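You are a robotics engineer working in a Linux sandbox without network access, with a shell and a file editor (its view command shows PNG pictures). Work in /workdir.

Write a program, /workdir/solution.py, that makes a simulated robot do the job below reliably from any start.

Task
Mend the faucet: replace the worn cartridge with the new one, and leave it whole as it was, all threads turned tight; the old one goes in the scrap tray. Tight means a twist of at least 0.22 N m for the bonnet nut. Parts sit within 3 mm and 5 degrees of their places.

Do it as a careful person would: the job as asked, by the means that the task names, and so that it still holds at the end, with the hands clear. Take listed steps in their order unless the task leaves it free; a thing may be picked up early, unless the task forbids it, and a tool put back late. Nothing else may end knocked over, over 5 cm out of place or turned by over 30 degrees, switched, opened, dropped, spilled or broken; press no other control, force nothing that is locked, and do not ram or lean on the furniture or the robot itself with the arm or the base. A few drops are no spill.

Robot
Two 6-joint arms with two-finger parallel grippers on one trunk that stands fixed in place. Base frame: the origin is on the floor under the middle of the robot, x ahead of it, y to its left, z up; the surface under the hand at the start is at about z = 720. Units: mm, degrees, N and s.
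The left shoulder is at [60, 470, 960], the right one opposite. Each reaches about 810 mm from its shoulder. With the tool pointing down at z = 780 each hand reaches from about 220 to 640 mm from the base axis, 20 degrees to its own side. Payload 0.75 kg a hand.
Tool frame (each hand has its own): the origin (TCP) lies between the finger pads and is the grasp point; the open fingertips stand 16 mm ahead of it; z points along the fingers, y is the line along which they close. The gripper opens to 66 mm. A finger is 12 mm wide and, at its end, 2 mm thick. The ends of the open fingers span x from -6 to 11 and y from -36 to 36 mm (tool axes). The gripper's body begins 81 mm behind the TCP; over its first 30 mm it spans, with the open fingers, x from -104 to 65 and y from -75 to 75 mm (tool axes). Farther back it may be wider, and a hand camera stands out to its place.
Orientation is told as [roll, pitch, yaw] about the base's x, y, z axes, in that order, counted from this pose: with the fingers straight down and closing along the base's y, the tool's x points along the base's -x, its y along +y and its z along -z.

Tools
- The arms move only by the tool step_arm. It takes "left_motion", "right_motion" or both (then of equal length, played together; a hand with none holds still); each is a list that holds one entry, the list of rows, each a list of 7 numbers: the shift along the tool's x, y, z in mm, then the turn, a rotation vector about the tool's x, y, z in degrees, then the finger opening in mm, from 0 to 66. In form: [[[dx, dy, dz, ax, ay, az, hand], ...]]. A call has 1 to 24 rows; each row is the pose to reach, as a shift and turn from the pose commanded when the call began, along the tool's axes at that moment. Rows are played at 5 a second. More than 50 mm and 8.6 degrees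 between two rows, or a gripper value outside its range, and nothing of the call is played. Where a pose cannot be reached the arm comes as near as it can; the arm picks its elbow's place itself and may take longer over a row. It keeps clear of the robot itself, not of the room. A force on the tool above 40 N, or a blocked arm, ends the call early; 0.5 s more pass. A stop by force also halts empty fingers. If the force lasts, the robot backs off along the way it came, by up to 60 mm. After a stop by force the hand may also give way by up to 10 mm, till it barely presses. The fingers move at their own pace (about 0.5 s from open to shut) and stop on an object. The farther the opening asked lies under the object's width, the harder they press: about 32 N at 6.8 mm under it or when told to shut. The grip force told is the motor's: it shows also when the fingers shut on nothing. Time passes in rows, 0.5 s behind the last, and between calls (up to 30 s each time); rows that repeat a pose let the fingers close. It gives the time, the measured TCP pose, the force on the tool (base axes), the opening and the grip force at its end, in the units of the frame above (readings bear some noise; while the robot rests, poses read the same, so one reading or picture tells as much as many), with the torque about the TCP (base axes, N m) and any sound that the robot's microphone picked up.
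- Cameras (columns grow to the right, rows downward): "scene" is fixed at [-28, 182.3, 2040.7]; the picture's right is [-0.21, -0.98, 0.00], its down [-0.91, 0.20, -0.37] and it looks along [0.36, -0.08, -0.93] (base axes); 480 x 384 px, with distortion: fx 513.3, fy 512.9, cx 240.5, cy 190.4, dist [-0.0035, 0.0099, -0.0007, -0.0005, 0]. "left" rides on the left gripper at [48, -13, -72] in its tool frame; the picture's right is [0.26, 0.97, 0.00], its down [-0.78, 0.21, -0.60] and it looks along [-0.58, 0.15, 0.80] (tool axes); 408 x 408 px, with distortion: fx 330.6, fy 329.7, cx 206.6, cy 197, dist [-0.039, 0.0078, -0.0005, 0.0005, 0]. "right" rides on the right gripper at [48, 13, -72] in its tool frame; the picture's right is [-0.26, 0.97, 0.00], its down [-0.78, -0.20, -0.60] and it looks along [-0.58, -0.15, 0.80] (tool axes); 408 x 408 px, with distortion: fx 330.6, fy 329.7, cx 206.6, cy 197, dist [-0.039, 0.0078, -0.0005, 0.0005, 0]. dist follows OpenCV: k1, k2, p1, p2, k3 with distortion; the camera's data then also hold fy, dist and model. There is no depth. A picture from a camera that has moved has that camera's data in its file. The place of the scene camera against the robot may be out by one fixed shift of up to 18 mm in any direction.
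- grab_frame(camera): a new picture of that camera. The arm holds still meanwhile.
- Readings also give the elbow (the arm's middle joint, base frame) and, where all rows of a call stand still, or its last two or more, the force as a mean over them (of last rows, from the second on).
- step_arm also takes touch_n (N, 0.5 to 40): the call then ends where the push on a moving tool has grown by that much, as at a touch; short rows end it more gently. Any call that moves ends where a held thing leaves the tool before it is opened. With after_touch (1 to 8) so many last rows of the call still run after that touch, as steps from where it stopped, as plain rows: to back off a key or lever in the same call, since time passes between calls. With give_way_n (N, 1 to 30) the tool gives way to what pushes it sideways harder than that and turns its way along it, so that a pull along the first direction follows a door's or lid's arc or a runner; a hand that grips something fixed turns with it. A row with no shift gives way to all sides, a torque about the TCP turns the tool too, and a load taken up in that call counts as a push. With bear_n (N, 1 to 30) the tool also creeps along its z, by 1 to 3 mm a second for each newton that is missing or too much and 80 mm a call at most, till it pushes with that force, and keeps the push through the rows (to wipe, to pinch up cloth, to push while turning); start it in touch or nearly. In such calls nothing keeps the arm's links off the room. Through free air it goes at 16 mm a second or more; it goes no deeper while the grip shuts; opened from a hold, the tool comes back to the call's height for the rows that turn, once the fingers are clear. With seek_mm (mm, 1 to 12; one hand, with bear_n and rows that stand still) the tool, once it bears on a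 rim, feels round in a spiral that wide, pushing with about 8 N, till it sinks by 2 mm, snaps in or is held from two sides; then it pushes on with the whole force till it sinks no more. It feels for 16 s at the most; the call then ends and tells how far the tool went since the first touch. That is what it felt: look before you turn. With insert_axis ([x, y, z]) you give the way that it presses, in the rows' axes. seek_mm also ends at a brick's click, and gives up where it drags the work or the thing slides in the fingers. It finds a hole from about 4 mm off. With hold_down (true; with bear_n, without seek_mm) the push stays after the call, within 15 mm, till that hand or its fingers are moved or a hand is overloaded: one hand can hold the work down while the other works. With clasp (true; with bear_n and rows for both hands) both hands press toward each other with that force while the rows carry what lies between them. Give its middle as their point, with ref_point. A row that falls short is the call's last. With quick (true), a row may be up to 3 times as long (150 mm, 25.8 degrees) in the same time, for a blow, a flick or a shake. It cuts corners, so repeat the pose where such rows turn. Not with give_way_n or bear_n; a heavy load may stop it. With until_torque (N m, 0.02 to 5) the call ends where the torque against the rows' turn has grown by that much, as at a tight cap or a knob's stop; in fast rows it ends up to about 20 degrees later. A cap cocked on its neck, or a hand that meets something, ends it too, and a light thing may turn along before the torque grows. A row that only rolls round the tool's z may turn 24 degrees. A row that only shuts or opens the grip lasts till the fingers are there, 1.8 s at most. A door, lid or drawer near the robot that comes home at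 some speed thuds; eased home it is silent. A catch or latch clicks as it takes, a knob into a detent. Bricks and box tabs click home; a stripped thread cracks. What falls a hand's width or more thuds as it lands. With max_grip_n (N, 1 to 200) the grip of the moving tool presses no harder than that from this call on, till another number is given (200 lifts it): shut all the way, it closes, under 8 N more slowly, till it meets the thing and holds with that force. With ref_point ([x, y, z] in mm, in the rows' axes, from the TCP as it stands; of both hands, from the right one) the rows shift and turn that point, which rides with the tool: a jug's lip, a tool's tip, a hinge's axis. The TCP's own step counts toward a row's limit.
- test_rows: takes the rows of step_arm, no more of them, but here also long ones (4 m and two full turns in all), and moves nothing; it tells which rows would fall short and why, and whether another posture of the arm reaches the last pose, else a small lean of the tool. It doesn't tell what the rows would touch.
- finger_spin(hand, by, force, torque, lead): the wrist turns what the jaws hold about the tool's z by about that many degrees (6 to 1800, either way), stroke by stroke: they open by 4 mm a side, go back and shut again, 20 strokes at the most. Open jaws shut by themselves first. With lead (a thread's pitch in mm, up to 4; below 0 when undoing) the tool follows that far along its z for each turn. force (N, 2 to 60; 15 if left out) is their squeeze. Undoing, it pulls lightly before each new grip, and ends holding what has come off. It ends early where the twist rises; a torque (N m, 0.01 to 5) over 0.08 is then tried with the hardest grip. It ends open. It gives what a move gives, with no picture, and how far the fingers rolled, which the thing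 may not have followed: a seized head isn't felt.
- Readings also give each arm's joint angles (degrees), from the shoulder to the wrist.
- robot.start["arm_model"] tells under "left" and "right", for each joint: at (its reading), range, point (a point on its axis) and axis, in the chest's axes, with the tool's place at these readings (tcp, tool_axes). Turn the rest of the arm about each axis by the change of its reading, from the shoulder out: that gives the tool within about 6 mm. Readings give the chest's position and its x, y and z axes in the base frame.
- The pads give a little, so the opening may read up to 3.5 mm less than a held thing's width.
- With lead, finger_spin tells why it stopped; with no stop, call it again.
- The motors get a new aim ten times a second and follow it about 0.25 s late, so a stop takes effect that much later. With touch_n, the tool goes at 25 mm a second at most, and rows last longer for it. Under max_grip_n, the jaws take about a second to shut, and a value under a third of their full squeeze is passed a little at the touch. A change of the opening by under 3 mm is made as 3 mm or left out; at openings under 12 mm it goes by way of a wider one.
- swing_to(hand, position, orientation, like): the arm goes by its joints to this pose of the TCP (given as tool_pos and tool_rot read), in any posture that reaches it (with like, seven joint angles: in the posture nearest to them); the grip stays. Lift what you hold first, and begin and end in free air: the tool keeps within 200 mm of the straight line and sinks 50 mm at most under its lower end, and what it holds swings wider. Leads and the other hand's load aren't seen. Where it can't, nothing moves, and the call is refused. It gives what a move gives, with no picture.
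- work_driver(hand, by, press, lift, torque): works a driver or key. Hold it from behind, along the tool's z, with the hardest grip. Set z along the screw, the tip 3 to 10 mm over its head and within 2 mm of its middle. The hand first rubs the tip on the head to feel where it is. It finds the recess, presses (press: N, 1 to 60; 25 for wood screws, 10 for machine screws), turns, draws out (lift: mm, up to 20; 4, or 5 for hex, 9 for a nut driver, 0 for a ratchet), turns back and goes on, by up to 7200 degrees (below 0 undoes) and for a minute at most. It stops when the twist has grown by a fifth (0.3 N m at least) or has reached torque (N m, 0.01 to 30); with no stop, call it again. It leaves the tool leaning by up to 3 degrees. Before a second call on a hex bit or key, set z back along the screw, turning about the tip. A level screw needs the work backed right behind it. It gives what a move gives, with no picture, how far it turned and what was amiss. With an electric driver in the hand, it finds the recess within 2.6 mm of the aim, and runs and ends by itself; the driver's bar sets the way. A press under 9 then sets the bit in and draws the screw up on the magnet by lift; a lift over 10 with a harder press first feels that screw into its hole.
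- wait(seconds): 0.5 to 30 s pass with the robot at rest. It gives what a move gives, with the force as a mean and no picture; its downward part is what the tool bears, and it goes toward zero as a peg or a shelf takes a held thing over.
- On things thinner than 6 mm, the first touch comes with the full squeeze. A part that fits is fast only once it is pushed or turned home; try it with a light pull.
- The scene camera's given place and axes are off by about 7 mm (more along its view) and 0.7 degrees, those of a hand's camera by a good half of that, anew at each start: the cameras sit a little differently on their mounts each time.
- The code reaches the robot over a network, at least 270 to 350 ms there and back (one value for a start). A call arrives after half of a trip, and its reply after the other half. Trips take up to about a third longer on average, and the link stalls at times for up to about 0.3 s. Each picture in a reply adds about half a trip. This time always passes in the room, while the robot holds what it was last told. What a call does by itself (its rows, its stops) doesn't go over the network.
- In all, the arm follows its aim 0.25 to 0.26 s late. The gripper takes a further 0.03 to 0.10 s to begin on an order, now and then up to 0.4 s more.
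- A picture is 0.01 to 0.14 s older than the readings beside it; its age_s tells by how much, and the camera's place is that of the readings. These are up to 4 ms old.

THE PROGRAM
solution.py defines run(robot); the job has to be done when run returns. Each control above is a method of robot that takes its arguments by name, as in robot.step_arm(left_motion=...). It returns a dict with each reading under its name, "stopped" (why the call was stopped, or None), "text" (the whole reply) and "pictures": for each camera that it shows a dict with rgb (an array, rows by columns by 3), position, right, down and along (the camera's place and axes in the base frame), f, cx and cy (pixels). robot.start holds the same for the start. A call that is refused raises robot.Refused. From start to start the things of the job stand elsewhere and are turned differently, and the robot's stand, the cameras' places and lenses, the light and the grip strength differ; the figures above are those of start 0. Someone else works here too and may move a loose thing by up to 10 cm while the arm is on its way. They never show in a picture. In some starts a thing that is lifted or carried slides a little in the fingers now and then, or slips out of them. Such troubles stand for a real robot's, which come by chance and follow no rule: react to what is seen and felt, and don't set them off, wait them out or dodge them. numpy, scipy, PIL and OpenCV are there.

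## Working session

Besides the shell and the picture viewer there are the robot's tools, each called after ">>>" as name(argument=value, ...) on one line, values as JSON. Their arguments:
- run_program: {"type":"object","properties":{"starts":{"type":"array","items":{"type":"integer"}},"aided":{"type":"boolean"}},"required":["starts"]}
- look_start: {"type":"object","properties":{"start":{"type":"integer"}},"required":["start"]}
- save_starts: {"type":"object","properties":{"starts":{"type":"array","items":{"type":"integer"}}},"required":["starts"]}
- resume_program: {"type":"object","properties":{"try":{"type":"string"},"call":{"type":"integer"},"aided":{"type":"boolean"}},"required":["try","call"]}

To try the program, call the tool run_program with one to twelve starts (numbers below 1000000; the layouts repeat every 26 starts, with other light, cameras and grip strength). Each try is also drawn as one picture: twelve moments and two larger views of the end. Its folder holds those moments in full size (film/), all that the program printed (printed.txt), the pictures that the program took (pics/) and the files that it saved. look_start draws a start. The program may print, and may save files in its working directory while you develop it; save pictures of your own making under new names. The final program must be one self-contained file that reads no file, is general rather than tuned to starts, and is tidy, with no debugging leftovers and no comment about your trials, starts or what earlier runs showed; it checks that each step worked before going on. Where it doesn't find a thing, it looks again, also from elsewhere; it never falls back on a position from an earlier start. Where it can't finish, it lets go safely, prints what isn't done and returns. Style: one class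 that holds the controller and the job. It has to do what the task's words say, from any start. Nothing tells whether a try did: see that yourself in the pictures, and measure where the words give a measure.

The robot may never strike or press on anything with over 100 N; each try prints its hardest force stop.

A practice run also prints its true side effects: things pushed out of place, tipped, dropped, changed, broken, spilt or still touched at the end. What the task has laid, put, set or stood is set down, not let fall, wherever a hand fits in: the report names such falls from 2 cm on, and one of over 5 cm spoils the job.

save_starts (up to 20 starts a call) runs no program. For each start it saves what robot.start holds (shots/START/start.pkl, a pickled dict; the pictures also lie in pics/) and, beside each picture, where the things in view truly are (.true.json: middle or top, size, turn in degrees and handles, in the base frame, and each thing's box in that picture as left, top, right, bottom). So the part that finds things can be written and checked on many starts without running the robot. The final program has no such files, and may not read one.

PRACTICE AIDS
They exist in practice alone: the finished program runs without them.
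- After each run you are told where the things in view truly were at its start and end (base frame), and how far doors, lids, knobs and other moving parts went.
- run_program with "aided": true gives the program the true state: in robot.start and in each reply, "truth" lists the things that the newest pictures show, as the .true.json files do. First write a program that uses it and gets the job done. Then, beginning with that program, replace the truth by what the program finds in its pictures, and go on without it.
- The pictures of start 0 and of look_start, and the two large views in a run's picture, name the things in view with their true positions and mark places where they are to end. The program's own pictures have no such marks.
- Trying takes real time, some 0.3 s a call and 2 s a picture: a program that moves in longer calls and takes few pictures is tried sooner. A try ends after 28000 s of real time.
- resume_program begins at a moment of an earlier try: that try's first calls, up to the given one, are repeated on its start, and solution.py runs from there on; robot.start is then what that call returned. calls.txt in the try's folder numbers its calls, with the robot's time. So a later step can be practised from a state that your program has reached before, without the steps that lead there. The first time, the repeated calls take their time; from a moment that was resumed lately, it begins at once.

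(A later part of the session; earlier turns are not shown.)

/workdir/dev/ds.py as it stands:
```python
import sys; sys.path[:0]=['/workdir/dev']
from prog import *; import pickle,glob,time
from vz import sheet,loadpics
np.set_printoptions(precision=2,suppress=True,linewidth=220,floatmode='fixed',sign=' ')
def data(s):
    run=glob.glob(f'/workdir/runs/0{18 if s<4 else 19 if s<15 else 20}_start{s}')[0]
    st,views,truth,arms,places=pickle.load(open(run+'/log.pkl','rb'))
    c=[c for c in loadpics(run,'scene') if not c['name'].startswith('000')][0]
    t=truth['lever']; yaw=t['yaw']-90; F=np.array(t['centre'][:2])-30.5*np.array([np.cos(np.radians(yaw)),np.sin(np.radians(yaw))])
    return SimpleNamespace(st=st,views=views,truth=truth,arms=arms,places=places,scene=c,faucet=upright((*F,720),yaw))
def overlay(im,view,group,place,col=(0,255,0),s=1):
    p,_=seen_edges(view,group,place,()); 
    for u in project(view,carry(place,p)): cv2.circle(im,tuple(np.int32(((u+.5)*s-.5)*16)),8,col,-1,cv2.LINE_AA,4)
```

```bash
cd /workdir && cat src/p2.py src/p3.py
```

```text
def mask_fingers(view, tool, width):
    """Leave the hand's own fingers out of what is measured in a view."""
    ends = project(view, carry(tool, finger_shape(width)["lines"]))
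    covered = np.zeros(view["free"].shape, np.uint8)
    for front, tip, back in ends.reshape(2, 3, 2, 2):
        far = [a + 700 * (b - a) / norm(b - a) for a, b in (front, back)]
        cv2.fillConvexPoly(covered, cv2.convexHull(np.int32([*far, front[0], *tip, back[0]])), 1)
    view["free"] *= 1 - cv2.dilate(covered, np.ones((7, 7)))


# ---------------------------------------------------------------- arms

def read_tool(reply, hand):
    turn = Rotation.from_euler("xyz", reply[hand + "_tool_rot"], degrees=True).as_rotvec(degrees=True)
    return pose(reply[hand + "_tool_pos"], turn) @ FINGERS_DOWN


def make_arm(start, hand):
    """An arm's build and state.

    q: its joints as read. aim: the pose its motors aim at. trim: how far the joints have lately
    fallen short. error: how its true build differs from the told one. hold: the held part's pose in the tool frame.
    """
    model, chest = start["arm_model"][hand], from_axes(start["chest position"], start["chest axes"])
    axes = np.array(model["axis"])[JOINTS] @ chest[:3, :3].T
    points, zero = carry(chest, model["point"])[JOINTS], np.array(model["at"])[JOINTS]
    tool = read_tool(start, hand)
    return SimpleNamespace(
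        hand=hand, axes=axes / norm(axes, 1)[:, None], points=points, shoulder=points[1], zero=zero,
        limits=np.array(model["range"])[JOINTS].T, home=chest @ from_axes(model["tcp"], model["tool_axes"]),
        mount=inverse(tool) @ camera_pose(start["pictures"][hand]), error=np.zeros(18), sightings=[],
        q=zero, aim=tool, anchored=False, trim=np.zeros(6), opening=OPEN, width=OPEN, held=None, hold=None)


def chain(arm, q):
    """The tool's pose as the motors tell it, its Jacobian (for degrees), and a point on each joint's axis."""
    frame, axes, points = np.eye(4), [], []
    for axis, point, angle in zip(arm.axes, arm.points, q - arm.zero):
        axes.append(frame[:3, :3] @ axis)
        points.append(frame[:3, :3] @ point + frame[:3, 3])
        turn = pose(turn=axis * angle)
        turn[:3, 3] = point - turn[:3, :3] @ point
        frame = frame @ turn
    tool = frame @ arm.home
    return tool, np.vstack([np.radians(np.cross(axes, tool[:3, 3] - points).T), np.transpose(axes)]), points


def joint_step(arm, q, target, weights, damping):
    """The change of the joints that takes the told pose toward a target, each joint held back by its damping."""
    tool, jacobian, _ = chain(arm, q)
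    scale = np.asarray(weights, float)[:, None]
    slopes = np.vstack([jacobian * scale, np.eye(6) * damping])
    return np.linalg.lstsq(slopes, np.r_[gap_to(tool, target) * weights, np.zeros(6)])[0]


def fused(arm, q, tool):
    """The joints that fit both their own readings and the reading of the tool's pose."""
    return q + joint_step(arm, q, tool, (4, 4, 4, 20, 20, 20), 28)


def solve(arm, target, q):
    """The joints near q at which the motors tell this pose."""
    for _ in range(30):
        step = joint_step(arm, q, target, np.ones(6), 0.01)
        q = q + step * min(1, 20 / (abs(step).max() + 1e-9))
        if abs(step).max() < 0.01:
            break
    return q


def foot(arm, error):
    return pose(arm.shoulder + error[6:9], error[9:12]) @ pose(-arm.shoulder)


def true_tool(arm, q=None, error=None):
    q, error = arm.q if q is None else q, arm.error if error is None else error
    return foot(arm, error) @ chain(arm, q + error[:6])[0]


def stretch(arm, tool):
    return norm(carry(tool, (0, 0, -WRIST)) - carry(foot(arm, arm.error), arm.shoulder))


def joints_for(arm, tool, near=None):
    """The joints that truly bring the tool to this pose, elbow up, or None where it is out of reach."""
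    if not 190 < stretch(arm, tool) < REACH + (0 if near is None else 6):
        return None
    target, fresh = inverse(foot(arm, arm.error)) @ tool, near is None
    if fresh:
        near = np.array([0.0, 25, 70, 0, 85, 0])
        a, b = (carry(p, (0, 0, -WRIST)) - arm.shoulder for p in (chain(arm, near)[0], target))
        near[0] = arm.axes[0, 2] * np.degrees(np.arctan2(a[0] * b[1] - a[1] * b[0], a[:2] @ b[:2]))
        last, jacobian, _ = chain(arm, near)
        near[5] = yaw_of(inverse(last) @ target) * np.sign(jacobian[3:, 5] @ last[:3, 2])
    q = solve(arm, target, near) - arm.error[:6]
    if fresh:
        q[5] = wrapped(q[5])
    room = np.minimum(q - arm.limits[0], arm.limits[1] - q)
    fine = room.min() > (7 if fresh else 0) and q[4] > 12 and norm(between(true_tool(arm, q), tool)) < 0.1
    return q if fine else None


def slack(arm, q, sense):
    """How far the aim must lie from the joints to move each one down (-1) or up (1), or to hold it still (0)."""
    out = norm((carry(chain(arm, q)[0], (0, 0, -WRIST)) - arm.shoulder)[:2]) / 500
    sag = np.array([0, -1.55 * out, -0.33, 0, 0, 0])
    friction = np.array([0.18, 0.45 + 0.75 * out, 0.42, 0.17, 0.22, 0.2])
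    return sag + sense * friction + arm.trim


def leading(arm, q, force):
    """The aim that takes the joints to q against a force from above, and whether the motors allow all of that lead."""
    tool, jacobian, _ = chain(arm, arm.q)
    for share in np.linspace(1, 0, 30):
        aim = q + np.degrees(jacobian[2]) * share * force / 1000 / STIFFNESS
        aim += slack(arm, q, np.clip((aim - arm.q) / 0.15, -1, 1))
        lead = between(tool, chain(arm, aim)[0])
        if norm(lead[:3]) < 80 and norm(lead[3:]) < 9.3:
            break
    return aim, share == 1


def eased(count):
    return (1 - np.cos(np.pi * np.arange(1, count + 1) / count)) / 2


def hand_points(hand, width):
    """Points on the fingers, the gripper's body, the camera and the wrist, in the tool frame."""
    fingers = [(x, side * y, z) for side in (-1, 1) for z in (16, 5, -10, -25, -40, -60)
               for x in (-2 - 0.36 * (16 - z), 3, 8 + 0.2 * (16 - z)) for y in (width / 2, width / 2 + 2 + 0.44 * (16 - z))]
    body = [(x, y, z) for x in np.linspace(-104, 65, 10) for y in np.linspace(-75, 75, 9) for z in (-81, -111)]
    camera = [(48 + x, (-13 if hand == "left" else 13) + y, z)
              for x in (-15, 5, 25) for y in (-22, 0, 22) for z in (-60, -85)]
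    wrist = [(x, y, z) for x in (-50, 0, 50) for y in (-50, 0, 50) for z in (-140, -170, -200)]
    return np.array(fingers + body + camera + wrist, float)


def arm_points(arm, q, extra):
    """Points on an arm from its elbow to the extra ones, which are given in the tool frame."""
    tool, elbow = true_tool(arm, q), chain(arm, q)[2][2]
    forearm = elbow + np.linspace(0, 1, 8)[:, None] * (carry(tool, (0, 0, -WRIST)) - elbow)
    return np.vstack([carry(tool, extra), forearm - 40 * UP])


def tipped(arm, tool, pivot, angle):
    """The tool's pose swung about a point, its wrist toward the arm's shoulder."""
    outward = np.r_[(pivot - arm.shoulder)[:2], 0]
    return pose(pivot, np.cross(outward / norm(outward), UP) * angle) @ pose(-pivot) @ tool


def lifted_joints(arm, q, height):
    """The joints with the tool raised to a height, and drawn in as far as the arm's length demands."""
    tool = true_tool(arm, q)
    if tool[2, 3] >= height:
        return q
    tool[2, 3] = height
    while stretch(arm, tool) > REACH - 5:
        inward = (arm.shoulder - carry(tool, (0, 0, -WRIST)))[:2]
        tool[:2, 3] += 6 * inward / norm(inward)
    return joints_for(arm, tool, q)


def paced(arm, start, end, pace=1.0):
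    """A smooth path from one set of joint angles to another, in rows that the robot takes."""
    step = between(chain(arm, start)[0], chain(arm, end)[0])
    length = max(norm(step[:3]) / 28, norm(step[3:]) / 5.2, abs(end - start).max() / 5.2) / pace
    stops = np.linspace(start, end, int(length / 17) + 2)
    count = max(2, int(length / (len(stops) - 1)) + 1)
    return [[a + (b - a) * t for t in eased(count)] for a, b in zip(stops, stops[1:])]


def sighting(view, fit, q):
    """What a calibration needs of a fit: the joints (None for the fingers), the pose as the camera saw it, its weight."""
    cov = 4 * fit["cov"] + np.diag(np.square([0.3, 0.3, 0.3, 0.1, 0.1, 0.1]))
    return q, inverse(view["camera"]) @ fit["pose"], inverse(np.linalg.cholesky(cov))


class FaucetRepair:
    """Drives the two arms, keeps track of where the things are, and does the job."""

    def __init__(self, robot):
        self.robot = robot
        self.arms = [make_arm(robot.start, hand) for hand in HANDS]
        self.main = self.arms[0]
        self.places = dict(table=pose(TABLE * UP), trunk=ALONE)
        self.fitted = ["worn", "nut", "dome", "lever"]
        self.done = 0
        self.snapped = False

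    # ------------------------------------------------------------ motors

    def read(self, arm, reply):
        arm.q = fused(arm, np.array(reply[arm.hand + "_joint angles"], float)[JOINTS], read_tool(reply, arm.hand))
        arm.width = reply[arm.hand + "_width"]
        arm.twist = reply[arm.hand + "_moment"][2]

    def send(self, arm, rows, **options):
        """Play rows of steps from the present aim. Tells whether they ran to their end."""
        motion = [[[*map(float, row), float(arm.opening)] for row in rows]]
        reply = self.robot.step_arm(**{arm.hand + "_motion": motion}, **options)
        self.read(arm, reply)
        self.snapped |= "heard: snap" in reply["text"]
        whole = not reply["stopped"] and "out of reach" not in reply["text"]
        arm.aim = nudged(arm.aim, rows[-1]) if whole else read_tool(reply, arm.hand)
        arm.anchored &= whole
        if arm.held and arm.width < PARTS[arm.held]["width"] - 7:
            self.lose(arm)
        return whole

    def lose(self, arm):
        name, arm.held = arm.held, None
        if name not in self.fitted:
            self.places[name] = upright((*true_tool(arm)[:2, 3], TABLE))
        raise RuntimeError("the %s has slipped out of the fingers" % NAMES[name])

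    def aim_at(self, arm, path):
        """Give the motors these joint angles to aim at, one a row, with more rows where a step is too long."""
        aims = [arm.aim]
        for q in path:
            last = aims[-1]
            step = between(last, chain(arm, q)[0])
            count = int(max(norm(step[:3]) / 48, norm(step[3:]) / 8.4)) + 1
            aims += [nudged(last, step * k / count) for k in range(1, count + 1)]
        return all(self.send(arm, [between(arm.aim, aim) for aim in aims[k:k + 24]]) for k in range(1, len(aims), 24))

    def anchor(self, arm):
        """Make sure of what the motors aim at, which is unknown at first and after a stop."""
        if not arm.anchored:
            arm.trim = np.zeros(6)
            q = arm.q + slack(arm, arm.q, 0)
            aim = chain(arm, q)[0]
            turn = Rotation.from_matrix((aim @ FINGERS_DOWN)[:3, :3]).as_euler("xyz", degrees=True)
            reply = self.robot.swing_to(hand=arm.hand, position=aim[:3, 3].tolist(), orientation=turn.tolist(),
                                        like=np.insert(q, 2, 0).tolist())
            self.read(arm, reply)
            arm.aim, arm.anchored = aim, True

    def follow(self, arm, path):
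        """Move the joints along a path, leading each by its slack, and leave them resting in its middle."""
        sense, aims = np.zeros(6), []
        for before, q in zip([arm.q] + path, path):
            sense = np.clip(sense + (q - before) / 0.04, -1, 1)
            aims.append(q + slack(arm, q, sense))
        return self.aim_at(arm, aims + aims[-1:] * 2 + [path[-1] + slack(arm, path[-1], 0)])

    def settle(self, arm, tool, within):
        """Nudge the joints in free air till the tool is about that near to a pose, by the wrist if that will do."""
        weights = np.array([1, 1, 0.5, 1, 1, 1]) / within
        for _ in range(6):
            if abs(gap_to(true_tool(arm), tool) * weights).max() < 1:
                return
            for still in ([0, 1, 2], [1, 2], [2], []):
                damping = np.where(np.isin(range(6), still), 1e3, 0.1)
                target = chain(arm, arm.q)[0] @ inverse(true_tool(arm)) @ tool
                goal = arm.q + joint_step(arm, arm.q, target, weights * (2, 2, 1, 1, 1, 1), damping)
                if abs(gap_to(true_tool(arm, goal), tool) * weights).max() < 0.7:
                    break
            moved = abs(goal - arm.q) > 0.04
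            self.follow(arm, [goal])
            arm.trim += 0.5 * moved * np.clip(goal - arm.q, -0.5, 0.5)

    def glide(self, arm, tool):
        """Move the tool along a straight line to a pose."""
        start = true_tool(arm)
        step = between(start, tool)
        path = [arm.q]
        for t in eased(int(max(norm(step[:3]) / 12, norm(step[3:]) / 4)) + 2):
            path.append(joints_for(arm, nudged(start, step * t), path[-1]))
            if path[-1] is None:
                raise RuntimeError("a straight move runs out of reach")
        return self.follow(arm, path[1:])

    def bear(self, arm, tool, most):
        """Work straight up or down to a pose, pushing harder while something resists. Gives the way that is left."""
        way, force, stalls = np.sign(tool[2, 3] - true_tool(arm)[2, 3]), 0.0, 0
        left, self.snapped = way * (tool[2, 3] - true_tool(arm)[2, 3]), False
        for _ in range(60):
            q = joints_for(arm, raised(tool, way * (min(left, 4) - left)), arm.q)
            if q is None or left < 1 or stalls > 1 + most / 8 or self.snapped:
                break
            aim, full = leading(arm, q, way * force)
            if not self.aim_at(arm, [aim] * 2):
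                most = 0.85 * force
                force = most
            before, left = left, way * (tool[2, 3] - true_tool(arm)[2, 3])
            self.note = (force, full)
            if before - left > 0.9:
                stalls = 0
            elif force >= most or not full:
                stalls += 1
            else:
                force = min(most, force + 1.5 + force / 8)
        self.relax(arm)
        return left

    def relax(self, arm):
        self.aim_at(arm, [arm.q + slack(arm, arm.q, 0)])

    def roll(self, arm, angle, rate, **options):
        """Turn the tool about its own axis, clockwise from above, by so many degrees a row."""
        count = int(abs(angle) / rate) + 1
        return self.send(arm, [(0, 0, 0, 0, 0, angle * k / count) for k in range(1, count + 1)], **options)

    def room(self, arm, way):
        """How far the wrist can still roll clockwise (way 1) or back (way -1)."""
        way *= np.sign(arm.axes[5] @ arm.home[:3, 2])
        return way * (arm.limits[int(way > 0), 5] - arm.q[5]) - 9

    def set_jaws(self, arm, opening, **options):
        arm.opening = opening
        self.send(arm, [np.zeros(6)] * 2, **options)

    def grip(self, arm, name):
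        """Shut the jaws on a part and make sure that they have it."""
        self.set_jaws(arm, 0)
        if not -4.5 < arm.width - PARTS[name]["width"] < 2.5:
            raise RuntimeError("the fingers have missed the " + NAMES[name])
        arm.held, arm.hold = name, inverse(true_tool(arm)) @ self.places[name]
        arm.hold[1, 3] = 0

    def let_go(self, arm):
        if arm.held and arm.held not in self.fitted:
            self.places[arm.held] = true_tool(arm) @ arm.hold
        arm.held = None
        self.set_jaws(arm, OPEN)

    # ------------------------------------------------------------ keeping clear

    def solids(self, *but):
        """(shape, pose) of the things that stand about."""
        gone = but + tuple(arm.held for arm in self.arms)
        return [(SHAPES[name], place) for name, place in self.places.items() if name not in gone]

    def clear(self, arm, path, margins, load=None, but=()):
        """Whether the arm keeps these margins to all things at these joint angles. load: (part, its pose in the tool)."""
        load = load or (arm.held and (arm.held, arm.hold))
        extra = hand_points(arm.hand, OPEN)
        if load:
            extra = np.vstack([extra, carry(load[1], outline(SHAPES[load[0]], UP)[0][::3])])
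        points = np.array([arm_points(arm, q, extra) for q in path])
        skin = -np.reshape(margins, (-1, 1))
        return not any(inside(shape, carry(inverse(place), points), skin - shape.get("berth", 0)).any()
                       for shape, place in self.solids(*but))

    def route(self, arm, goal):
        """The lowest way for the joints to the goal that clears all things, as its corners."""
        near = norm(gap_to(true_tool(arm), true_tool(arm, goal))[:2]) < 40
        for height in (0,) * int(near) + (890, 930, 970, 1010, 1050, 1090, 1130):
            corners = [arm.q, lifted_joints(arm, arm.q, height), lifted_joints(arm, goal, height), goal]
            if any(q is None for q in corners):
                continue
            path = [q for a, b in zip(corners, corners[1:]) for leg in paced(arm, a, b, 0.5) for q in leg]
            spots = np.array([true_tool(arm, q)[:3, 3] for q in path])
            gaps = [spots - end for end in (spots[0], spots[-1])]
            margins = np.min([np.minimum(0.4 * abs(gap[:, 2]), 6) + 0.3 * norm(gap[:, :2], 1) for gap in gaps], 0)
            if spots[:, 2].min() > min(spots[0, 2], spots[-1, 2]) - 8 and self.clear(arm, path, margins.clip(0, 22)):
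                return corners
        raise RuntimeError("there is no clear way for the %s arm" % arm.hand)

    def travel(self, arm, goal):
        """Take the arm to these joint angles, over whatever stands in the way, with the other one drawn back."""
        for other in self.arms:
            if other is not arm and not np.allclose(goal, self.berth(arm)):
                self.park(other)
        for pace in (1, 0.5, 0.3):
            self.anchor(arm)
            arm.trim = np.zeros(6)
            corners = self.route(arm, goal)
            legs = [leg for a, b in zip(corners, corners[1:]) if a is not b for leg in paced(arm, a, b, pace)]
            if all(self.follow(arm, leg) for leg in legs):
                return
        raise RuntimeError("the %s arm is stopped on its way" % arm.hand)

    def berth(self, arm):
        """The joints that draw an arm back in front of its shoulder, out of the way and out of the picture."""
        return joints_for(arm, upright(arm.shoulder + (200, 0.05 * arm.shoulder[1], 100)) @ FINGERS_DOWN)

    def park(self, arm):
        if abs(self.berth(arm) - arm.q).max() > 8:
            self.travel(arm, self.berth(arm))

    # ------------------------------------------------------------ seeing

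    def scene(self):
        picture = self.robot.grab_frame(camera="scene")["pictures"]["scene"]
        return make_view(picture, camera_pose(picture))

    def look(self, arm, fingers=False):
        """A view from a hand's camera. It can also serve to measure where the camera sits on the hand."""
        picture = self.robot.grab_frame(camera=arm.hand)["pictures"][arm.hand]
        arm.q = fused(arm, arm.q, camera_pose(picture) @ inverse(arm.mount))
        tool = true_tool(arm)
        view = make_view(picture, tool @ nudged(arm.mount, arm.error[12:]))
        if fingers:
            fit = locate(view, [(finger_shape(arm.width), np.eye(4))], tool, np.array([4, 4, 5, .4, .4, .4]), 28, 40)
            if fit["support"] > 0.5:
                tool = fit["pose"]
                arm.sightings.append(sighting(view, fit, None))
        mask_fingers(view, tool, arm.width)
        return view

    def face(self, arm, point, distance, side, lean=0):
        """Bring a hand's camera to where it sees a point from a distance and a side. Tells whether it can."""
        spot, outward = carry(arm.mount, np.array([0, -0.25, 0.97]) * distance), point - arm.shoulder
        tool = upright(point, np.degrees(np.arctan2(outward[1], outward[0])) + side) @ FINGERS_DOWN @ pose(-spot)
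        for angle in range(lean, 61, 5):
            q = joints_for(arm, tipped(arm, tool, point, angle))
            if q is not None and self.clear(arm, [q], 25):
                self.travel(arm, q)
                return True
        return False
```

```bash
cd /workdir && cat src/p4.py
```

```text
    def seat(self, name):
        return raised(self.places["faucet"], PARTS[name]["seat"])

    def put_faucet(self, place):
        self.places["faucet"] = place
        self.places.update({name: self.seat(name) for name in self.fitted})

    def calibrate(self, arm, free=False):
        """Find the arm's errors from all its sightings. The faucet's place is found with them if it is free."""
        def faucet(values):
            return self.places["faucet"] @ upright((*values[:2], RIM), values[2])

        def misfit(values):
            error = values[:18]
            mount = nudged(arm.mount, error[12:])
            parts = [error / ARM_ERROR, values[18:] / (40 if free else 0.01)]
            for q, seen, weight in arm.sightings:
                wanted = ALONE if q is None else inverse(true_tool(arm, q, error)) @ faucet(values[18:])
                off = weight @ between(mount @ seen, wanted)
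                parts.append(off / (1 + off @ off / 400) ** 0.25)
            return np.concatenate(parts)

        values = least_squares(misfit, np.r_[arm.error, 0, 0, 0], x_scale=np.r_[ARM_ERROR, 3, 3, 1]).x
        arm.error = values[:18]
        if free:
            self.put_faucet(raised(faucet(values[18:]), -RIM))

    def sight_faucet(self, arm, view):
        """Find the faucet in a view by the lever's dots and its outline, and note it for the arm's calibration."""
        group = [(SHAPES["faucet"], pose(-RIM * UP))]
        group += [(SHAPES[name], pose((PARTS[name]["seat"] - RIM) * UP)) for name in self.fitted if name != "nut"]
        blockers = [(SHAPES["nut"], self.seat("nut"))] if self.fitted[-1:] == ["nut"] else []
        known = sum(q is not None for q, _, _ in arm.sightings)
        guesses = [raised(self.places["faucet"], RIM)] if known else []
        if "lever" in self.fitted:
            top = PARTS["lever"]["seat"]
            guesses += [raised(lever, RIM - top) for lever in lever_dots(view, TABLE + top + 28.8)[:2]]
        for guess in guesses:
            spread = np.array([8, 8, 8, 3.5, 3.5, 4])
            fit = locate(view, group, guess, spread / (1 + known), 16, 400 // (1 + known), blockers)
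            if fit["support"] > 0.45 and fit["shown"] > 0.4:
                fit = refine(view, group, fit["pose"], fit["pose"], 3 * spread, blockers)
                arm.sightings.append(sighting(view, fit, arm.q))
                return fit["pose"]
        return None

    def learn_arm(self, arm, views):
        """Look at the faucet from several sides to learn how the arm and its camera are truly built."""
        seen = 0
        for view in views:
            if self.face(arm, self.places["faucet"][:3, 3] + RIM * UP, *view):
                if self.sight_faucet(arm, self.look(arm, fingers=True)) is not None:
                    self.calibrate(arm, arm is self.main)
                    seen += 1
        if seen < 2 or all(q is not None for q, _, _ in arm.sightings):
            raise RuntimeError("the %s hand's camera does not see enough of the faucet" % arm.hand)

    def find_faucet(self, scene):
        """Look from high up where the scene suggests the faucet, till a hand's camera sees it."""
        guesses = [place for _, place in faucet_guesses(scene)
                   if min(norm((place[:3, 3] - arm.shoulder)[:2]) for arm in self.arms) < REACH + 40]
        for place, (distance, side) in itertools.product(guesses, ((280, 0), (300, 60), (300, -60))):
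            self.put_faucet(place)
            self.main = arm = min(self.arms, key=lambda arm: norm(place[:3, 3] - arm.shoulder))
            if self.face(arm, place[:3, 3] + RIM * UP, distance, side):
                rim = self.sight_faucet(arm, self.look(arm, fingers=True))
                if rim is not None:
                    self.put_faucet(upright((*rim[:2, 3], TABLE), yaw_of(rim)))
                    self.calibrate(arm, True)
                    return
        raise RuntimeError("the faucet is not to be seen")

    def survey(self):
        """Find the things, and calibrate both arms on the faucet."""
        for arm in self.arms:
            self.park(arm)
        scene = self.scene()
        self.find_faucet(scene)
        score, leaflet = leaflet_guess(scene, self.places["faucet"])
        if score > 0.4:
            self.places["leaflet"] = leaflet
        self.places.update(tray=tray_guess(scene)[1], new=tinted_spots(scene, "blue", TABLE + 25)[0][1])
        self.learn_arm(self.main, ((220, 80), (220, -80), (260, 0, 20), (190, 0)))
        helper, = (arm for arm in self.arms if arm is not self.main)
        self.learn_arm(helper, ((260, 0, 20), (220, 70, 20), (220, -70, 20), (200, 0, 20)))

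    def sight(self, arm, name):
        """Look for a loose thing from where the arm is, and note its place. Tells whether it is seen."""
        view, expected = self.look(arm), self.places[name]
        blockers = [(SHAPES[other], self.places[other]) for other in ["faucet", *self.fitted]]
        if arm.held:
            blockers.append((SHAPES[arm.held], true_tool(arm) @ arm.hold))
        spread = (6, 6, 1.5, 0.5, 0.5, PARTS[name]["vague"] if name in PARTS else 5)
        fit = find_part(view, name, upright((*expected[:2, 3], TABLE), yaw_of(expected)), spread, 20, blockers)
        if fit is None or fit["support"] < 0.6:
            fits = [find_part(view, name, guess, spread, 12, blockers)
                    for guess in standing_guesses(view, name, expected[:2, 3], blockers)]
            fit = max(filter(None, fits + [fit]), key=lambda fit: fit["support"], default=None)
        if fit:
            self.places[name] = upright(fit["pose"][:3, 3], yaw_of(fit["pose"]))
        return fit is not None

    def find(self, arm, name):
        """Look for a loose thing from where the arm is, then from higher up and from other sides."""
        if self.sight(arm, name):
            return
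        for distance, side in ((300, 0), (340, 80), (340, -80)):
            if self.face(arm, self.places[name][:3, 3], distance, side) and self.sight(arm, name):
                return
        raise RuntimeError("the %s is not to be seen" % NAMES[name])

    def check_hold(self, arm):
        """See how the held part lies in the fingers."""
        view = self.look(arm)
        tool = true_tool(arm)
        fit = find_part(view, arm.held, tool @ arm.hold, (2.5, 2.5, 2.5, 3, 3, 3), 16, [])
        if fit is None:
            raise RuntimeError("the %s is not seen in the fingers" % NAMES[arm.held])
        arm.hold = inverse(tool) @ fit["pose"]

    # ------------------------------------------------------------ planning

    def stance(self, arm, name, place, hold, loaded):
        """The joints for hovering over a part's place, or None if the hand can't get down there with this hold."""
        tool, on_faucet = place @ inverse(hold), place[2, 3] > TABLE + 80
        path = [joints_for(arm, tool)]
        for height in (10, 30, 50):
            path.append(None if path[-1] is None else joints_for(arm, raised(tool, height), path[-1]))
        if path[-1] is None:
            return None
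        but = (name, "faucet", *self.fitted) if on_faucet else (name, "table")
        if not self.clear(arm, path, 7, (name, hold) if loaded else None, but):
            return None
        if on_faucet:
            height = max(30, 182 - PARTS[name]["seat"]) if name not in CARTRIDGES else 47
            return joints_for(arm, raised(tool, height), path[-1])
        return path[-1]

    def free_spots(self, name, room):
        """Spots on the table near the faucet that have this much room all round."""
        spots = carry(self.places["faucet"], [(x, y, 0) for x in range(-175, 176, 25) for y in range(-425, 426, 25)])
        for shape, place in self.solids(name, "table"):
            columns = carry(inverse(place), spots[:, None] + np.outer((10, 40, 80), UP))
            spots = spots[~inside(shape, columns, -room).any(1)]
        return spots

    def resting_spots(self, arm, name):
        """Where an arm may lay a part aside, the handiest spot first, sparing those that both arms reach."""
        spots = self.free_spots(name, 55)
        out = [norm((spots - each.shoulder)[:, :2], 1) for each in sorted(self.arms, key=lambda each: each is not arm)]
        cost = 0.5 * norm(spots - self.places["faucet"][:3, 3], 1) + 2 * abs(out[0] - 400).clip(90) + 3 * (720 - out[1]).clip(0)
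        cost += 2 * (330 - spots[:, 0]).clip(0)
        for room in (70, 85, 100, 115):
            cost += 30 * ~(spots[:, None] == self.free_spots(name, room)).all(2).any(1)
        return spots[np.argsort(cost)]

    def goals(self, arm, name, goal, hold):
        """The poses at which a part would be where it should, the best first."""
        turns = (0, 30, -30, 60, -60, 90, -90, 120, -120, 150, -150, 180)
        if goal == "faucet":
            return [self.seat(name) @ pose(turn=(yaw_of(FINGERS_DOWN @ hold) + 180 + turn) * UP) for turn in turns
                    ] if name in ROUND else [self.seat(name)]
        if goal == "tray":
            spots = carry(self.places["tray"], [(x, y, 4) for y in (0, -12, 12) for x in (0, -26, 26)])
        else:
            spots = self.resting_spots(arm, name) if goal == "table" else [goal]
        poses = []
        for spot in spots[:40]:
            outward = np.degrees(np.arctan2(*(spot - arm.shoulder)[1::-1]))
            poses += [upright(spot, outward + yaw_of(FINGERS_DOWN @ hold) + turn) for turn in turns]
        return poses

    def landing(self, arm, name, goal, hold):
        """(pose, joints for hovering) at which an arm can put a part held like this, or None."""
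        for place in self.goals(arm, name, goal, hold):
            hover = self.stance(arm, name, place, hold, True)
            if hover is not None:
                return place, hover
        return None

    def direct_way(self, name, start, goal):
        """(arm, tool pose, joints for hovering) with which one arm takes a part from a pose to its goal, or None."""
        if name in ROUND:
            start = upright(start[:3, 3], yaw_of(self.places["faucet"]))
        exact = start[2, 3] > TABLE + 80 or goal == "faucet"
        arms = [self.main] if exact else sorted(self.arms, key=lambda arm: norm(start[:3, 3] - arm.shoulder))
        for grasp, arm in itertools.product(grasps(name, exact), arms):
            hover = self.stance(arm, name, start, inverse(grasp), False)
            if hover is not None and self.landing(arm, name, goal, inverse(grasp)):
                return arm, start @ grasp, hover
        return None

    def plan(self, name, goal):
        """(arm, tool pose, joints for hovering, where to put it) for the next move of a part toward its goal."""
        start = self.places[name]
        way = self.direct_way(name, start, goal)
        if way:
            return (*way, goal)
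        spots = self.free_spots(name, 48)
        shared = np.max([norm(spots - arm.shoulder, 1) for arm in self.arms], 0) + 2 * (290 - spots[:, 0]).clip(0)
        for spot in map(tuple, spots[np.argsort(shared)][:60]):
            way = self.direct_way(name, start, spot)
            if way and self.direct_way(name, self.landing(way[0], name, spot, inverse(way[1]) @ start)[0], goal):
                return (*way, spot)
        raise RuntimeError("neither arm can bring the %s to the %s" % (NAMES[name], goal))
```

```bash
cd /workdir && cat src/p5.py; cat dev/x4.py; cat dev/build.py
```

```text
    # ------------------------------------------------------------ handling

    def resight(self, arm):
        """Add a look at the faucet from where the arm is to its calibration."""
        if self.sight_faucet(arm, self.look(arm, fingers=not arm.held)) is not None:
            self.calibrate(arm, arm is self.main)

    def reach(self, arm, tool):
        """Bring the hand straight down to a pose."""
        self.glide(arm, raised(tool, 22))
        self.settle(arm, raised(tool, 22), 2)
        self.glide(arm, tool)
        self.settle(arm, tool, 1)

    def rise(self, arm, height):
        """Take the hand straight up, as far as the arm's length allows."""
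        self.anchor(arm)
        for way in range(height, 0, -5):
            tool = raised(true_tool(arm), way)
            if joints_for(arm, tool, arm.q) is not None:
                self.glide(arm, tool)
                return

    def approach(self, name, goal):
        """Hover over a part with the arm and turn of the hand that suit its goal, wherever it is by now."""
        for _ in range(6):
            arm, tool, hover, target = self.plan(name, goal)
            self.travel(arm, hover)
            expected = self.places[name]
            if name in self.fitted:
                self.resight(arm)
            else:
                self.find(arm, name)
            gap = gap_to(expected, self.places[name]) * (1, 1, 1, 1, 1, name not in ROUND)
            if norm(gap) < 6 and abs(arm.q - hover).max() < 3:
                return arm, pose(self.places[name][:3, 3], gap[3:]) @ pose(-expected[:3, 3]) @ tool, target
        raise RuntimeError("the %s does not stay where it is seen" % NAMES[name])

    def pick(self, name, goal):
        """Take a part off the faucet or the table. Gives the arm and where it is to put the part."""
        arm, tool, target = self.approach(name, goal)
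        if name == "nut" and name in self.fitted:
            self.unscrew(arm, tool)
        else:
            self.reach(arm, tool)
            self.grip(arm, name)
        if name in self.fitted:
            if self.bear(arm, raised(tool, PARTS[name]["entry"] + 4), 30) > 5:
                raise RuntimeError("the %s does not come off" % NAMES[name])
            self.fitted.remove(name)
            self.anchor(arm)
            self.glide(arm, raised(tool, max(PARTS[name]["entry"] + 12, 182 - PARTS[name]["seat"] if name != "worn" else 0)))
        else:
            self.rise(arm, 30)
        self.check_hold(arm)
        return arm, target

    def hover_for(self, arm, goal):
        """Carry the held part to above its goal. Gives the pose that it is to have."""
        landing = self.landing(arm, arm.held, goal, arm.hold)
        if landing is None:
            raise RuntimeError("the %s can't be put in place as it is held" % NAMES[arm.held])
        self.travel(arm, landing[1])
        return landing[0]

    def put(self, arm, goal):
        """Set the held part down on the table or in the tray."""
        name, place = arm.held, self.hover_for(arm, goal)
        if goal == "tray":
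            self.find(arm, "tray")
            place = self.hover_for(arm, goal)
        self.check_hold(arm)
        tool = place @ inverse(arm.hold)
        self.glide(arm, raised(tool, 6))
        self.bear(arm, raised(tool, -8), 3)
        self.let_go(arm)
        self.rise(arm, 50)
        self.find(arm, name)

    def enter(self, arm, tool, entry):
        """Feel for the opening with light pecks, each a little to another side. Tells whether the part is in."""
        for ring, angle in [(0, 0)] + [(ring, angle) for ring in (1.2, 2.4) for angle in (0, 120, 240, 60, 180, 300)]:
            aside = pose(carry(upright((0, 0, 0), angle), (ring, 0, 0))) @ tool
            self.glide(arm, raised(aside, entry + 5))
            self.settle(arm, raised(aside, entry + 5), 0.6)
            if self.bear(arm, raised(aside, entry - 8), 4) < 3.5:
                return True
        return False

    def fit(self, arm):
        """Put the held part on its seat in the faucet."""
        name = arm.held
        place = self.hover_for(arm, "faucet")
        self.check_hold(arm)
        tool = place @ inverse(arm.hold)
        if not self.enter(arm, tool, PARTS[name]["entry"]):
            raise RuntimeError("the %s does not find its way in" % NAMES[name])
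        self.bear(arm, raised(tool, -3), 3 if name == "nut" else 28)
        self.fitted.append(name)
        self.places[name] = place
        self.let_go(arm)
        if name == "nut":
            self.tighten(arm, upright(place[:3, 3], yaw_of(tool @ FINGERS_DOWN)) @ pose(PARTS[name]["grip"] * UP) @ FINGERS_DOWN)
        self.rise(arm, 45)

    # ------------------------------------------------------------ the nut

    def sweep(self, arm, tool):
        """How far the hand can roll from a pose round the nut, back and clockwise."""
        q, ends = joints_for(arm, tool, arm.q), []
        for way in (-1, 1):
            angle, step = 0, np.eye(6)[5] * np.sign(arm.axes[5] @ arm.home[:3, 2])
            while abs((q + step * (angle + 10 * way))[5]) < 160 and self.clear(
                    arm, [q + step * (angle + 10 * way)], 10, but=("faucet", *self.fitted)):
                angle += 10 * way
            ends.append(angle)
        return ends

    def regrip(self, arm, tool, angle):
        """Let go of the nut, roll the open hand to an angle, and take the nut again."""
        if arm.held:
            self.let_go(arm)
        rolled = tool @ pose(turn=angle * UP)
        q = joints_for(arm, tool, arm.q if abs(between(true_tool(arm), tool)[5]) < 90 else None)
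        self.roll(arm, (q[5] - arm.q[5]) * np.sign(arm.axes[5] @ arm.home[:3, 2]) + angle, 20)
        self.settle(arm, rolled, 1)
        self.grip(arm, "nut")

    def unscrew(self, arm, tool):
        """Turn the nut back stroke by stroke till it is off its thread; end holding it."""
        self.reach(arm, tool)
        back, forth = self.sweep(arm, tool)
        turned = 0
        while turned < 1260:
            self.regrip(arm, raised(tool, min(4.5, turned / 240)), forth)
            stroke = min(forth - back, 330)
            self.roll(arm, -stroke, 14)
            turned += stroke
        self.regrip(arm, raised(tool, 4.5), 0)

    def nip_up(self, arm):
        """Turn the nut on by small steps while it resists. Tells whether it is tight by then."""
        readings = []
        for _ in range(16):
            self.roll(arm, 1.5, 2)
            readings.append(arm.twist)
            if min(readings[-2:]) > TIGHT or (len(readings) > 3 and max(readings[-3:]) < 0.17):
                break
        return min(readings[-2:]) > TIGHT

    def tighten(self, arm, tool):
        """Turn the nut down stroke by stroke till it is tight."""
        back, forth = self.sweep(arm, tool)
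        turned = 0
        while turned < 2200:
            self.regrip(arm, raised(tool, max(0, 4.5 - turned / 240)), back)
            while (stroke := min(self.room(arm, 1) - 24, 70)) > 10:
                before = arm.q[5]
                free = self.roll(arm, stroke, 7 if turned < 700 else 3, until_torque=0.14) and arm.twist < 0.2
                if not free and self.nip_up(arm):
                    self.let_go(arm)
                    return
                turned += abs(arm.q[5] - before)
        raise RuntimeError("the bonnet nut does not come tight")

    # ------------------------------------------------------------ the job

    def bring(self, name, goal):
        """Get a part to its goal, by way of the table where one grip won't do."""
        for _ in range(6):
            arm, target = self.pick(name, goal)
            if target == "faucet":
                self.fit(arm)
            else:
                self.put(arm, target)
            if target == goal:
                return

    def work(self):
        self.survey()
        for name, goal in STEPS:
            self.bring(name, goal)
        for arm in self.arms:
            self.park(arm)
exec(open('/workdir/dev/hy.py').read())
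def run(robot):
    J,r,resumed=begin(robot)
    trace(J,r,'bear settle grip check_hold sight calibrate sight_faucet roll plan enter sweep let_go nip_up'.split())
    try:
        if not resumed: J.survey()
        while J.done<len(STEPS):
            save(J,r,STEPS[J.done]); J.bring(*STEPS[J.done]); J.done+=1
        for arm in J.arms: J.park(arm)
    except Exception: traceback.print_exc(file=sys.stdout)
    pickle.dump(r.log,open('log.pkl','wb'))
import sys,glob
src=''.join(open(f).read() for f in sorted(glob.glob('/workdir/src/p*.py')))
open('/workdir/dev/prog.py','w').write(src)
if len(sys.argv)>1: src+='\n'+open('/workdir/dev/'+sys.argv[1]).read()
open('/workdir/solution.py','w').write(src)
```

```bash
cd /workdir && cat dev/hy.py dev/hx.py dev/lg.py; cat dev/t5.py; ls runs | tail -20; cat dev/resume.txt
```

```text
exec(open('/workdir/dev/hx.py').read())
import os,copy,traceback
def trace(J,r,names,verbose=()):
    def wrap(k):
        f=getattr(J,k)
        def g(*a,**kw):
            n0=r.n; t0=time.process_time(); arm=next((x for x in a if isinstance(x,SimpleNamespace)),None)
            try: o=f(*a,**kw)
            except RuntimeError as e:
                print('%4d-%d %s RAISES %s'%(n0,r.n,k,e)); raise
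            s=''
            if k=='bear': s='most %.0f used %.1f %s left %.1f'%(a[2],*getattr(J,'note',(0,0)),o)+' off %s'%gap_to(a[1],true_tool(arm))
            if k=='settle': s='off %s'%gap_to(a[1],true_tool(arm))
            if k in('grip',): s='w %.1f hold %s'%(arm.width,between(FINGERS_DOWN,arm.hold))
            if k=='check_hold': s='w %.1f hold %s'%(arm.width,between(FINGERS_DOWN,arm.hold))+cmp(r,arm.held,true_tool(arm)@arm.hold)
            if k=='sight': s='%s %s'%(a[1],o)+cmp(r,a[1],J.places[a[1]])
            if k=='calibrate': s='%s n=%d F %s %.1f'%(arm.error,len(arm.sightings),J.places['faucet'][:2,3],yaw_of(J.places['faucet']))
            if k=='sight_faucet': s='none' if o is None else str(gap_to(raised(J.places['faucet'],RIM),o))
            if k=='roll': s='%.0f %s q6 %.1f twist %.2f'%(a[1],o,arm.q[5],arm.twist)
            if k=='plan': s='%s %s tool %s tilt %.0f -> %s'%(a,o[0].hand,o[1][:3,3],tilt_of(o[1]@FINGERS_DOWN),o[3])
            if k=='nip_up': s='%s twist %.2f'%(o,arm.twist)
            if k in('enter','sweep'): s=str(o)
            if k=='travel': s=str(true_tool(arm)[:3,3])
            print('%4d-%d t%.0f %s %s %s'%(n0,r.n,r.t,k,arm.hand[0] if arm else '',s))
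            return o
        setattr(J,k,g)
    for k in names: wrap(k)
MID=dict(lever=(30.5,0,19),dome=(0,0,16),nut=(0,0,11.2),worn=(1.45,0,38.3),new=(1.45,0,38.3),tray=(0,0,14))
def cmp(r,name,place):
    t=r.truth.get(name)
    if not t or r.when.get(name)!=r.n: return ''
    return ' | est-true %s yaw %.0f/%.0f tilt %.0f/%.0f'%(carry(place,MID[name])-t['centre'],yaw_of(place),wrapped(t['yaw']+90),tilt_of(place),t['tilt'])
def save(J,r,tag):
    d={k:v for k,v in J.__dict__.items() if k!='robot' and not callable(v)}
    pickle.dump(d,open('state%d.pkl'%r.n,'wb')); print('=== state',r.n,tag)
def begin(robot):
    if len(robot.start.get('pictures',{}))==3:
        r=Spy(robot); return FaucetRepair(r),r,False
    tr,n=open('/workdir/dev/resume.txt').read().split()
    r=Spy(robot,int(n)); J=FaucetRepair.__new__(FaucetRepair); J.__dict__.update(pickle.load(open('/workdir/runs/%s/state%s.pkl'%(tr,n),'rb'))); J.robot=r
    return J,r,True
def shot(J,r,name):
    J.look(J.main); t=r.truth.get(name); print('   TRUTH',name,t and (t['centre'],t['yaw'],t['tilt'],t['foot_top_z']),r.when.get(name)==r.n)
import pickle,time,sys
np.set_printoptions(precision=2,suppress=True,linewidth=220,floatmode='fixed',sign=' ')
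class Spy:
    def __init__(s,robot,n=0): s.r=robot; s.n=n; s.log=[]; s.start=robot.start; s.Refused=robot.Refused; s.last=robot.start; s.t=0; s.truth={}; s.when={}; s.take(robot.start)
    def take(s,o):
        s.t=o.get('t',s.t)
        for t in o.get('truth',[]):
            if 'centre' in t: k=t['name'].split()[{'n':0,'w':0}.get(t['name'][0],-1)]; s.truth[k]=t; s.when[k]=s.n
    def __getattr__(s,k):
        def f(**kw):
            o=getattr(s.r,k)(**kw); s.n+=1; s.last=o; s.take(o)
            s.log.append((s.n,k,kw,{a:b for a,b in o.items() if a!='pictures'}))
            l=[l for l in o['text'].split('\n') if not l.startswith(('left_','right_','chest','t:','Picture','picture')) and 'joints allow' not in l and 'stops so far' not in l and l.strip()]
            if k!='grab_frame' and (l or o['stopped']): print('   >>',s.n,k,o['stopped'],l)
            return o
        return f
import sys,glob,pickle,numpy as np
np.set_printoptions(precision=1,suppress=True,linewidth=220,floatmode='fixed',sign=' ')
run=[r for r in glob.glob('/workdir/runs/%03d_*'%int(sys.argv[1])) if len(sys.argv)<5 or r.endswith('start'+sys.argv[4])][0]
a,b=int(sys.argv[2]),int(sys.argv[3])
for n,k,kw,o in pickle.load(open(run+'/log.pkl','rb')):
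    if a<=n<=b and k!='grab_frame':
        h=kw.get('hand') or ('left' if 'left_motion' in kw else 'right')
        m=kw.get(h+'_motion'); 
        print(n,'t%.1f'%o['t'],k[:5],h[0],(len(m[0]),np.array(m[0][-1])) if m else '','p',np.array(o[h+'_tool_pos']),'r',np.array(o[h+'_tool_rot']),'F',np.array(o[h+'_ft_force']),'Mz %.2f'%o[h+'_moment'][2],'w',o[h+'_width'],(o['stopped'] or '')[:50])
from ds import *
import glob
def collect(run):
    s=int(run.split('start')[1]); st=pickle.load(open('/workdir/shots/%d/start.pkl'%s,'rb')); A={h:make_arm(st,h) for h in HANDS}; aims={}; rows=[]; lastq={}
    for n,k,kw,o in pickle.load(open(run+'/log.pkl','rb')):
        if k=='swing_to':
            h=kw['hand']; aims[h]=read_tool({h+'_tool_pos':kw['position'],h+'_tool_rot':kw['orientation']},h)
        elif k=='step_arm':
            h='left' if 'left_motion' in kw else 'right'; arm=A[h]
            if o['stopped']: aims[h]=None
            if aims.get(h) is None: continue
            aims[h]=nudged(aims[h],np.array(kw[h+'_motion'][0][-1][:6]))
            q=fused(arm,np.array(o[h+'_joint angles'])[JOINTS],read_tool(o,h)); qa=solve(arm,aims[h],q)
            Jc=chain(arm,q)[1]; tau=np.degrees(Jc[:3]).T@np.array(o[h+'_ft_force'])/1000+Jc[3:].T@np.array(o[h+'_moment'])
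            out=norm((carry(chain(arm,q)[0],(0,0,-WRIST))-arm.shoulder)[:2])/500
            rows.append(np.r_[s,qa-q,-tau,out,q-lastq.get(h,q)]); lastq[h]=q
    return np.array(rows)
R=[collect(r) for r in sorted(glob.glob('/workdir/runs/027_*'))]
im=np.full((900,1500,3),255,np.uint8); cols=[(255,0,0),(0,160,0),(0,0,255),(200,120,0),(160,0,160),(0,150,150)]
for k,(j,sx,sy) in enumerate(((1,30,12),(2,80,20),(4,150,60),(0,300,150),(3,300,200),(5,80,250))):
    ox,oy=250+500*(k%3),225+450*(k//3)
    cv2.line(im,(ox-240,oy),(ox+240,oy),(0,0,0),1); cv2.line(im,(ox,oy-215),(ox,oy+215),(0,0,0),1); cv2.putText(im,'J%d x%d/deg y%d/Nm'%(j,sx,sy),(ox-240,oy-200),0,.5,(0,0,0))
    for rows,c in zip(R,cols):
        for r in rows: cv2.circle(im,(int(ox+r[1+j]*sx),int(oy-r[7+j]*sy)),2,c,-1)
cv2.imwrite('/workdir/v/t.png',im)
for rows in R:
    for j in (1,2):
        m=rows[:,13]>.9; A=np.c_[rows[m,1+j],np.ones(m.sum())]; c=np.linalg.lstsq(A,rows[m,7+j],rcond=None)[0]; print(int(rows[0,0]),j,c,end='   ')
    print()
020_start18
020_start19
020_start20
020_start21
020_start22
020_start23
020_start24
020_start25
021_start4
022_start4
023_start4
024_start4
025_start4
026_start4
027_start0
027_start1
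027_start2
027_start3
027_start5
027_start6
025_start4 335
```

```bash
cd /workdir && tail -60 runs/027_start1/printed.txt; ls runs/027_start0/pics | tail
```

```text
=== state 94 ('nut', 'table')
  94-94 t197 plan  ('nut', 'table') left tool [ 402.67  116.08  862.00] tilt 0 -> table
  98-98 t206 sight_faucet l [ 0.42  0.09 -0.35 -0.07 -0.06  0.09]
  98-98 t206 calibrate l [ 0.00 -0.08 -0.31  1.19 -0.25 -0.13 -0.00 -0.00 -0.46 -0.15  0.27 -0.00  1.14  1.34  5.47  0.02  0.03 -0.17] n=16 F [ 402.75  116.21] -135.1
  99-99 t210 settle l off [-0.50 -0.20  0.04  0.11  0.09 -0.10]
 100-100 t212 settle l off [ 0.31 -0.63 -1.19  0.17  0.14  0.14]
 100-100 t212 sweep l [-60, 250]
 100-101 t216 roll l 250 True q6 -158.5 twist 0.02
 101-104 t220 settle l off [ 0.67 -0.01  0.54 -0.12  0.02  0.06]
 104-105 t222 grip l w 50.2 hold [  0.42   0.00 -21.62  -0.13   0.18  69.95]
 105-106 t228 roll l -310 True q6 149.8 twist -0.07
 106-107 t230 let_go l 
 107-108 t234 roll l 309 True q6 -157.9 twist -0.04
 108-109 t236 settle l off [-0.48 -0.18  0.00  0.06  0.19 -0.05]
 109-110 t238 grip l w 49.5 hold [ -0.22   0.00 -22.35   0.16   0.12  70.04]
 110-111 t243 roll l -310 True q6 150.6 twist -0.03
 111-112 t244 let_go l 
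 112-113 t249 roll l 310 True q6 -158.4 twist 0.02
 113-114 t250 settle l off [-0.24  0.28  0.45  0.32  0.08 -0.08]
 114-115 t252 grip l w 50.2 hold [ -0.43   0.00 -24.03   0.35   0.03  70.09]
 115-116 t258 roll l -310 True q6 150.6 twist -0.08
 116-117 t259 let_go l 
 117-118 t263 roll l 310 True q6 -158.3 twist -0.04
 118-118 t263 settle l off [-0.11 -0.65  0.27  0.24  0.00  0.44]
 118-119 t265 grip l w 49.7 hold [  0.50   0.00 -25.23   0.30  -0.03  69.88]
 119-120 t271 roll l -310 True q6 151.0 twist 0.01
 120-121 t273 let_go l 
 121-122 t277 roll l 310 True q6 -158.4 twist 0.04
 122-123 t279 settle l off [ 0.01  0.00  0.54  0.41 -0.07 -0.11]
 123-124 t280 grip l w 49.9 hold [ -0.23   0.00 -26.30   0.42  -0.05  70.00]
 124-125 t286 roll l -310 True q6 150.7 twist -0.05
 125-126 t288 let_go l 
 126-127 t289 roll l 60 True q6 91.8 twist 0.03
 127-127 t289 settle l off [-0.07 -0.51  1.66  0.35  0.05  0.59]
 127-128 t291 grip l w 50.4 hold [  0.02   0.00 -27.46   0.34   0.48 179.73]
 128-133 t297 bear l most 30 used 1.5 True left 0.7 off [ 0.91 -0.11 -0.41  0.07 -0.09  0.14]
 134-135 t299 check_hold l w 50.4 hold [ -0.04  -0.11 -23.13   0.45   0.62 167.47] | est-true [-0.88 -3.77 -0.39] yaw -148/151 tilt 1/0
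 139-140 t311 check_hold l w 50.4 hold [ -0.01  -0.20 -23.09   0.27   0.96 165.88] | est-true [ 1.78 -3.63  0.31] yaw 147/87 tilt 0/0
 141-148 t322 bear l most 3 used 3.0 True left 7.8 off [ 1.94 -1.00  7.94 -0.10 -0.63 -0.21]
 148-149 t324 let_go l 
 150-151 t326 sight l nut True | est-true [ 1.87 -4.43  0.55] yaw 148/88 tilt 0/0
=== state 151 ('worn', 'tray')
 151-151 t326 plan  ('worn', 'tray') left tool [ 402.75  116.21  883.50] tilt 0 -> (np.float64(296.4689973130969), np.float64(10.352350638030543), np.float64(720.0))
 154-154 t334 sight_faucet l [-0.04 -0.08 -0.29 -0.01 -0.04  0.10]
 154-154 t334 calibrate l [-0.00 -0.09 -0.30  1.19 -0.24 -0.15  0.00  0.00 -0.45 -0.14  0.27 -0.00  1.13  1.34  5.47  0.02  0.03 -0.17] n=18 F [ 402.70  116.22] -135.1
 155-155 t338 settle l off [ 0.08  0.44  0.81 -0.01 -0.21 -0.00]
 156-157 t341 settle l off [ 0.18  0.17  0.72 -0.46 -0.25 -0.02]
 157-158 t343 grip l w 9.0 hold [  -0.43    0.00  -69.57    0.08    0.70 -179.95]
   >> 176 step_arm stopped in row 2 (left hand): the arm was blocked; the commanded pose is now the measured one ['stopped in row 2 (left hand): the arm was blocked; the commanded pose is now the measured one']
 158-177 t367 bear l most 30 used 13.1 False left 20.0 off [  1.58  -1.35 -19.97   0.29   0.10  -0.01]
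Traceback (most recent call last):
  File "solution.py", line 1372, in run
    save(J,r,STEPS[J.done]); J.bring(*STEPS[J.done]); J.done+=1
                             ~~~~~~~^^^^^^^^^^^^^^^^
  File "solution.py", line 1350, in bring
    arm, target = self.pick(name, goal)
                  ~~~~~~~~~^^^^^^^^^^^^
  File "solution.py", line 1228, in pick
    raise RuntimeError("the %s does not come off" % NAMES[name])
RuntimeError: the worn cartridge does not come off
362_left.json
362_left.png
367_left.json
367_left.png
437_left.json
437_left.png
442_left.json
442_left.png
446_left.json
446_left.png
```

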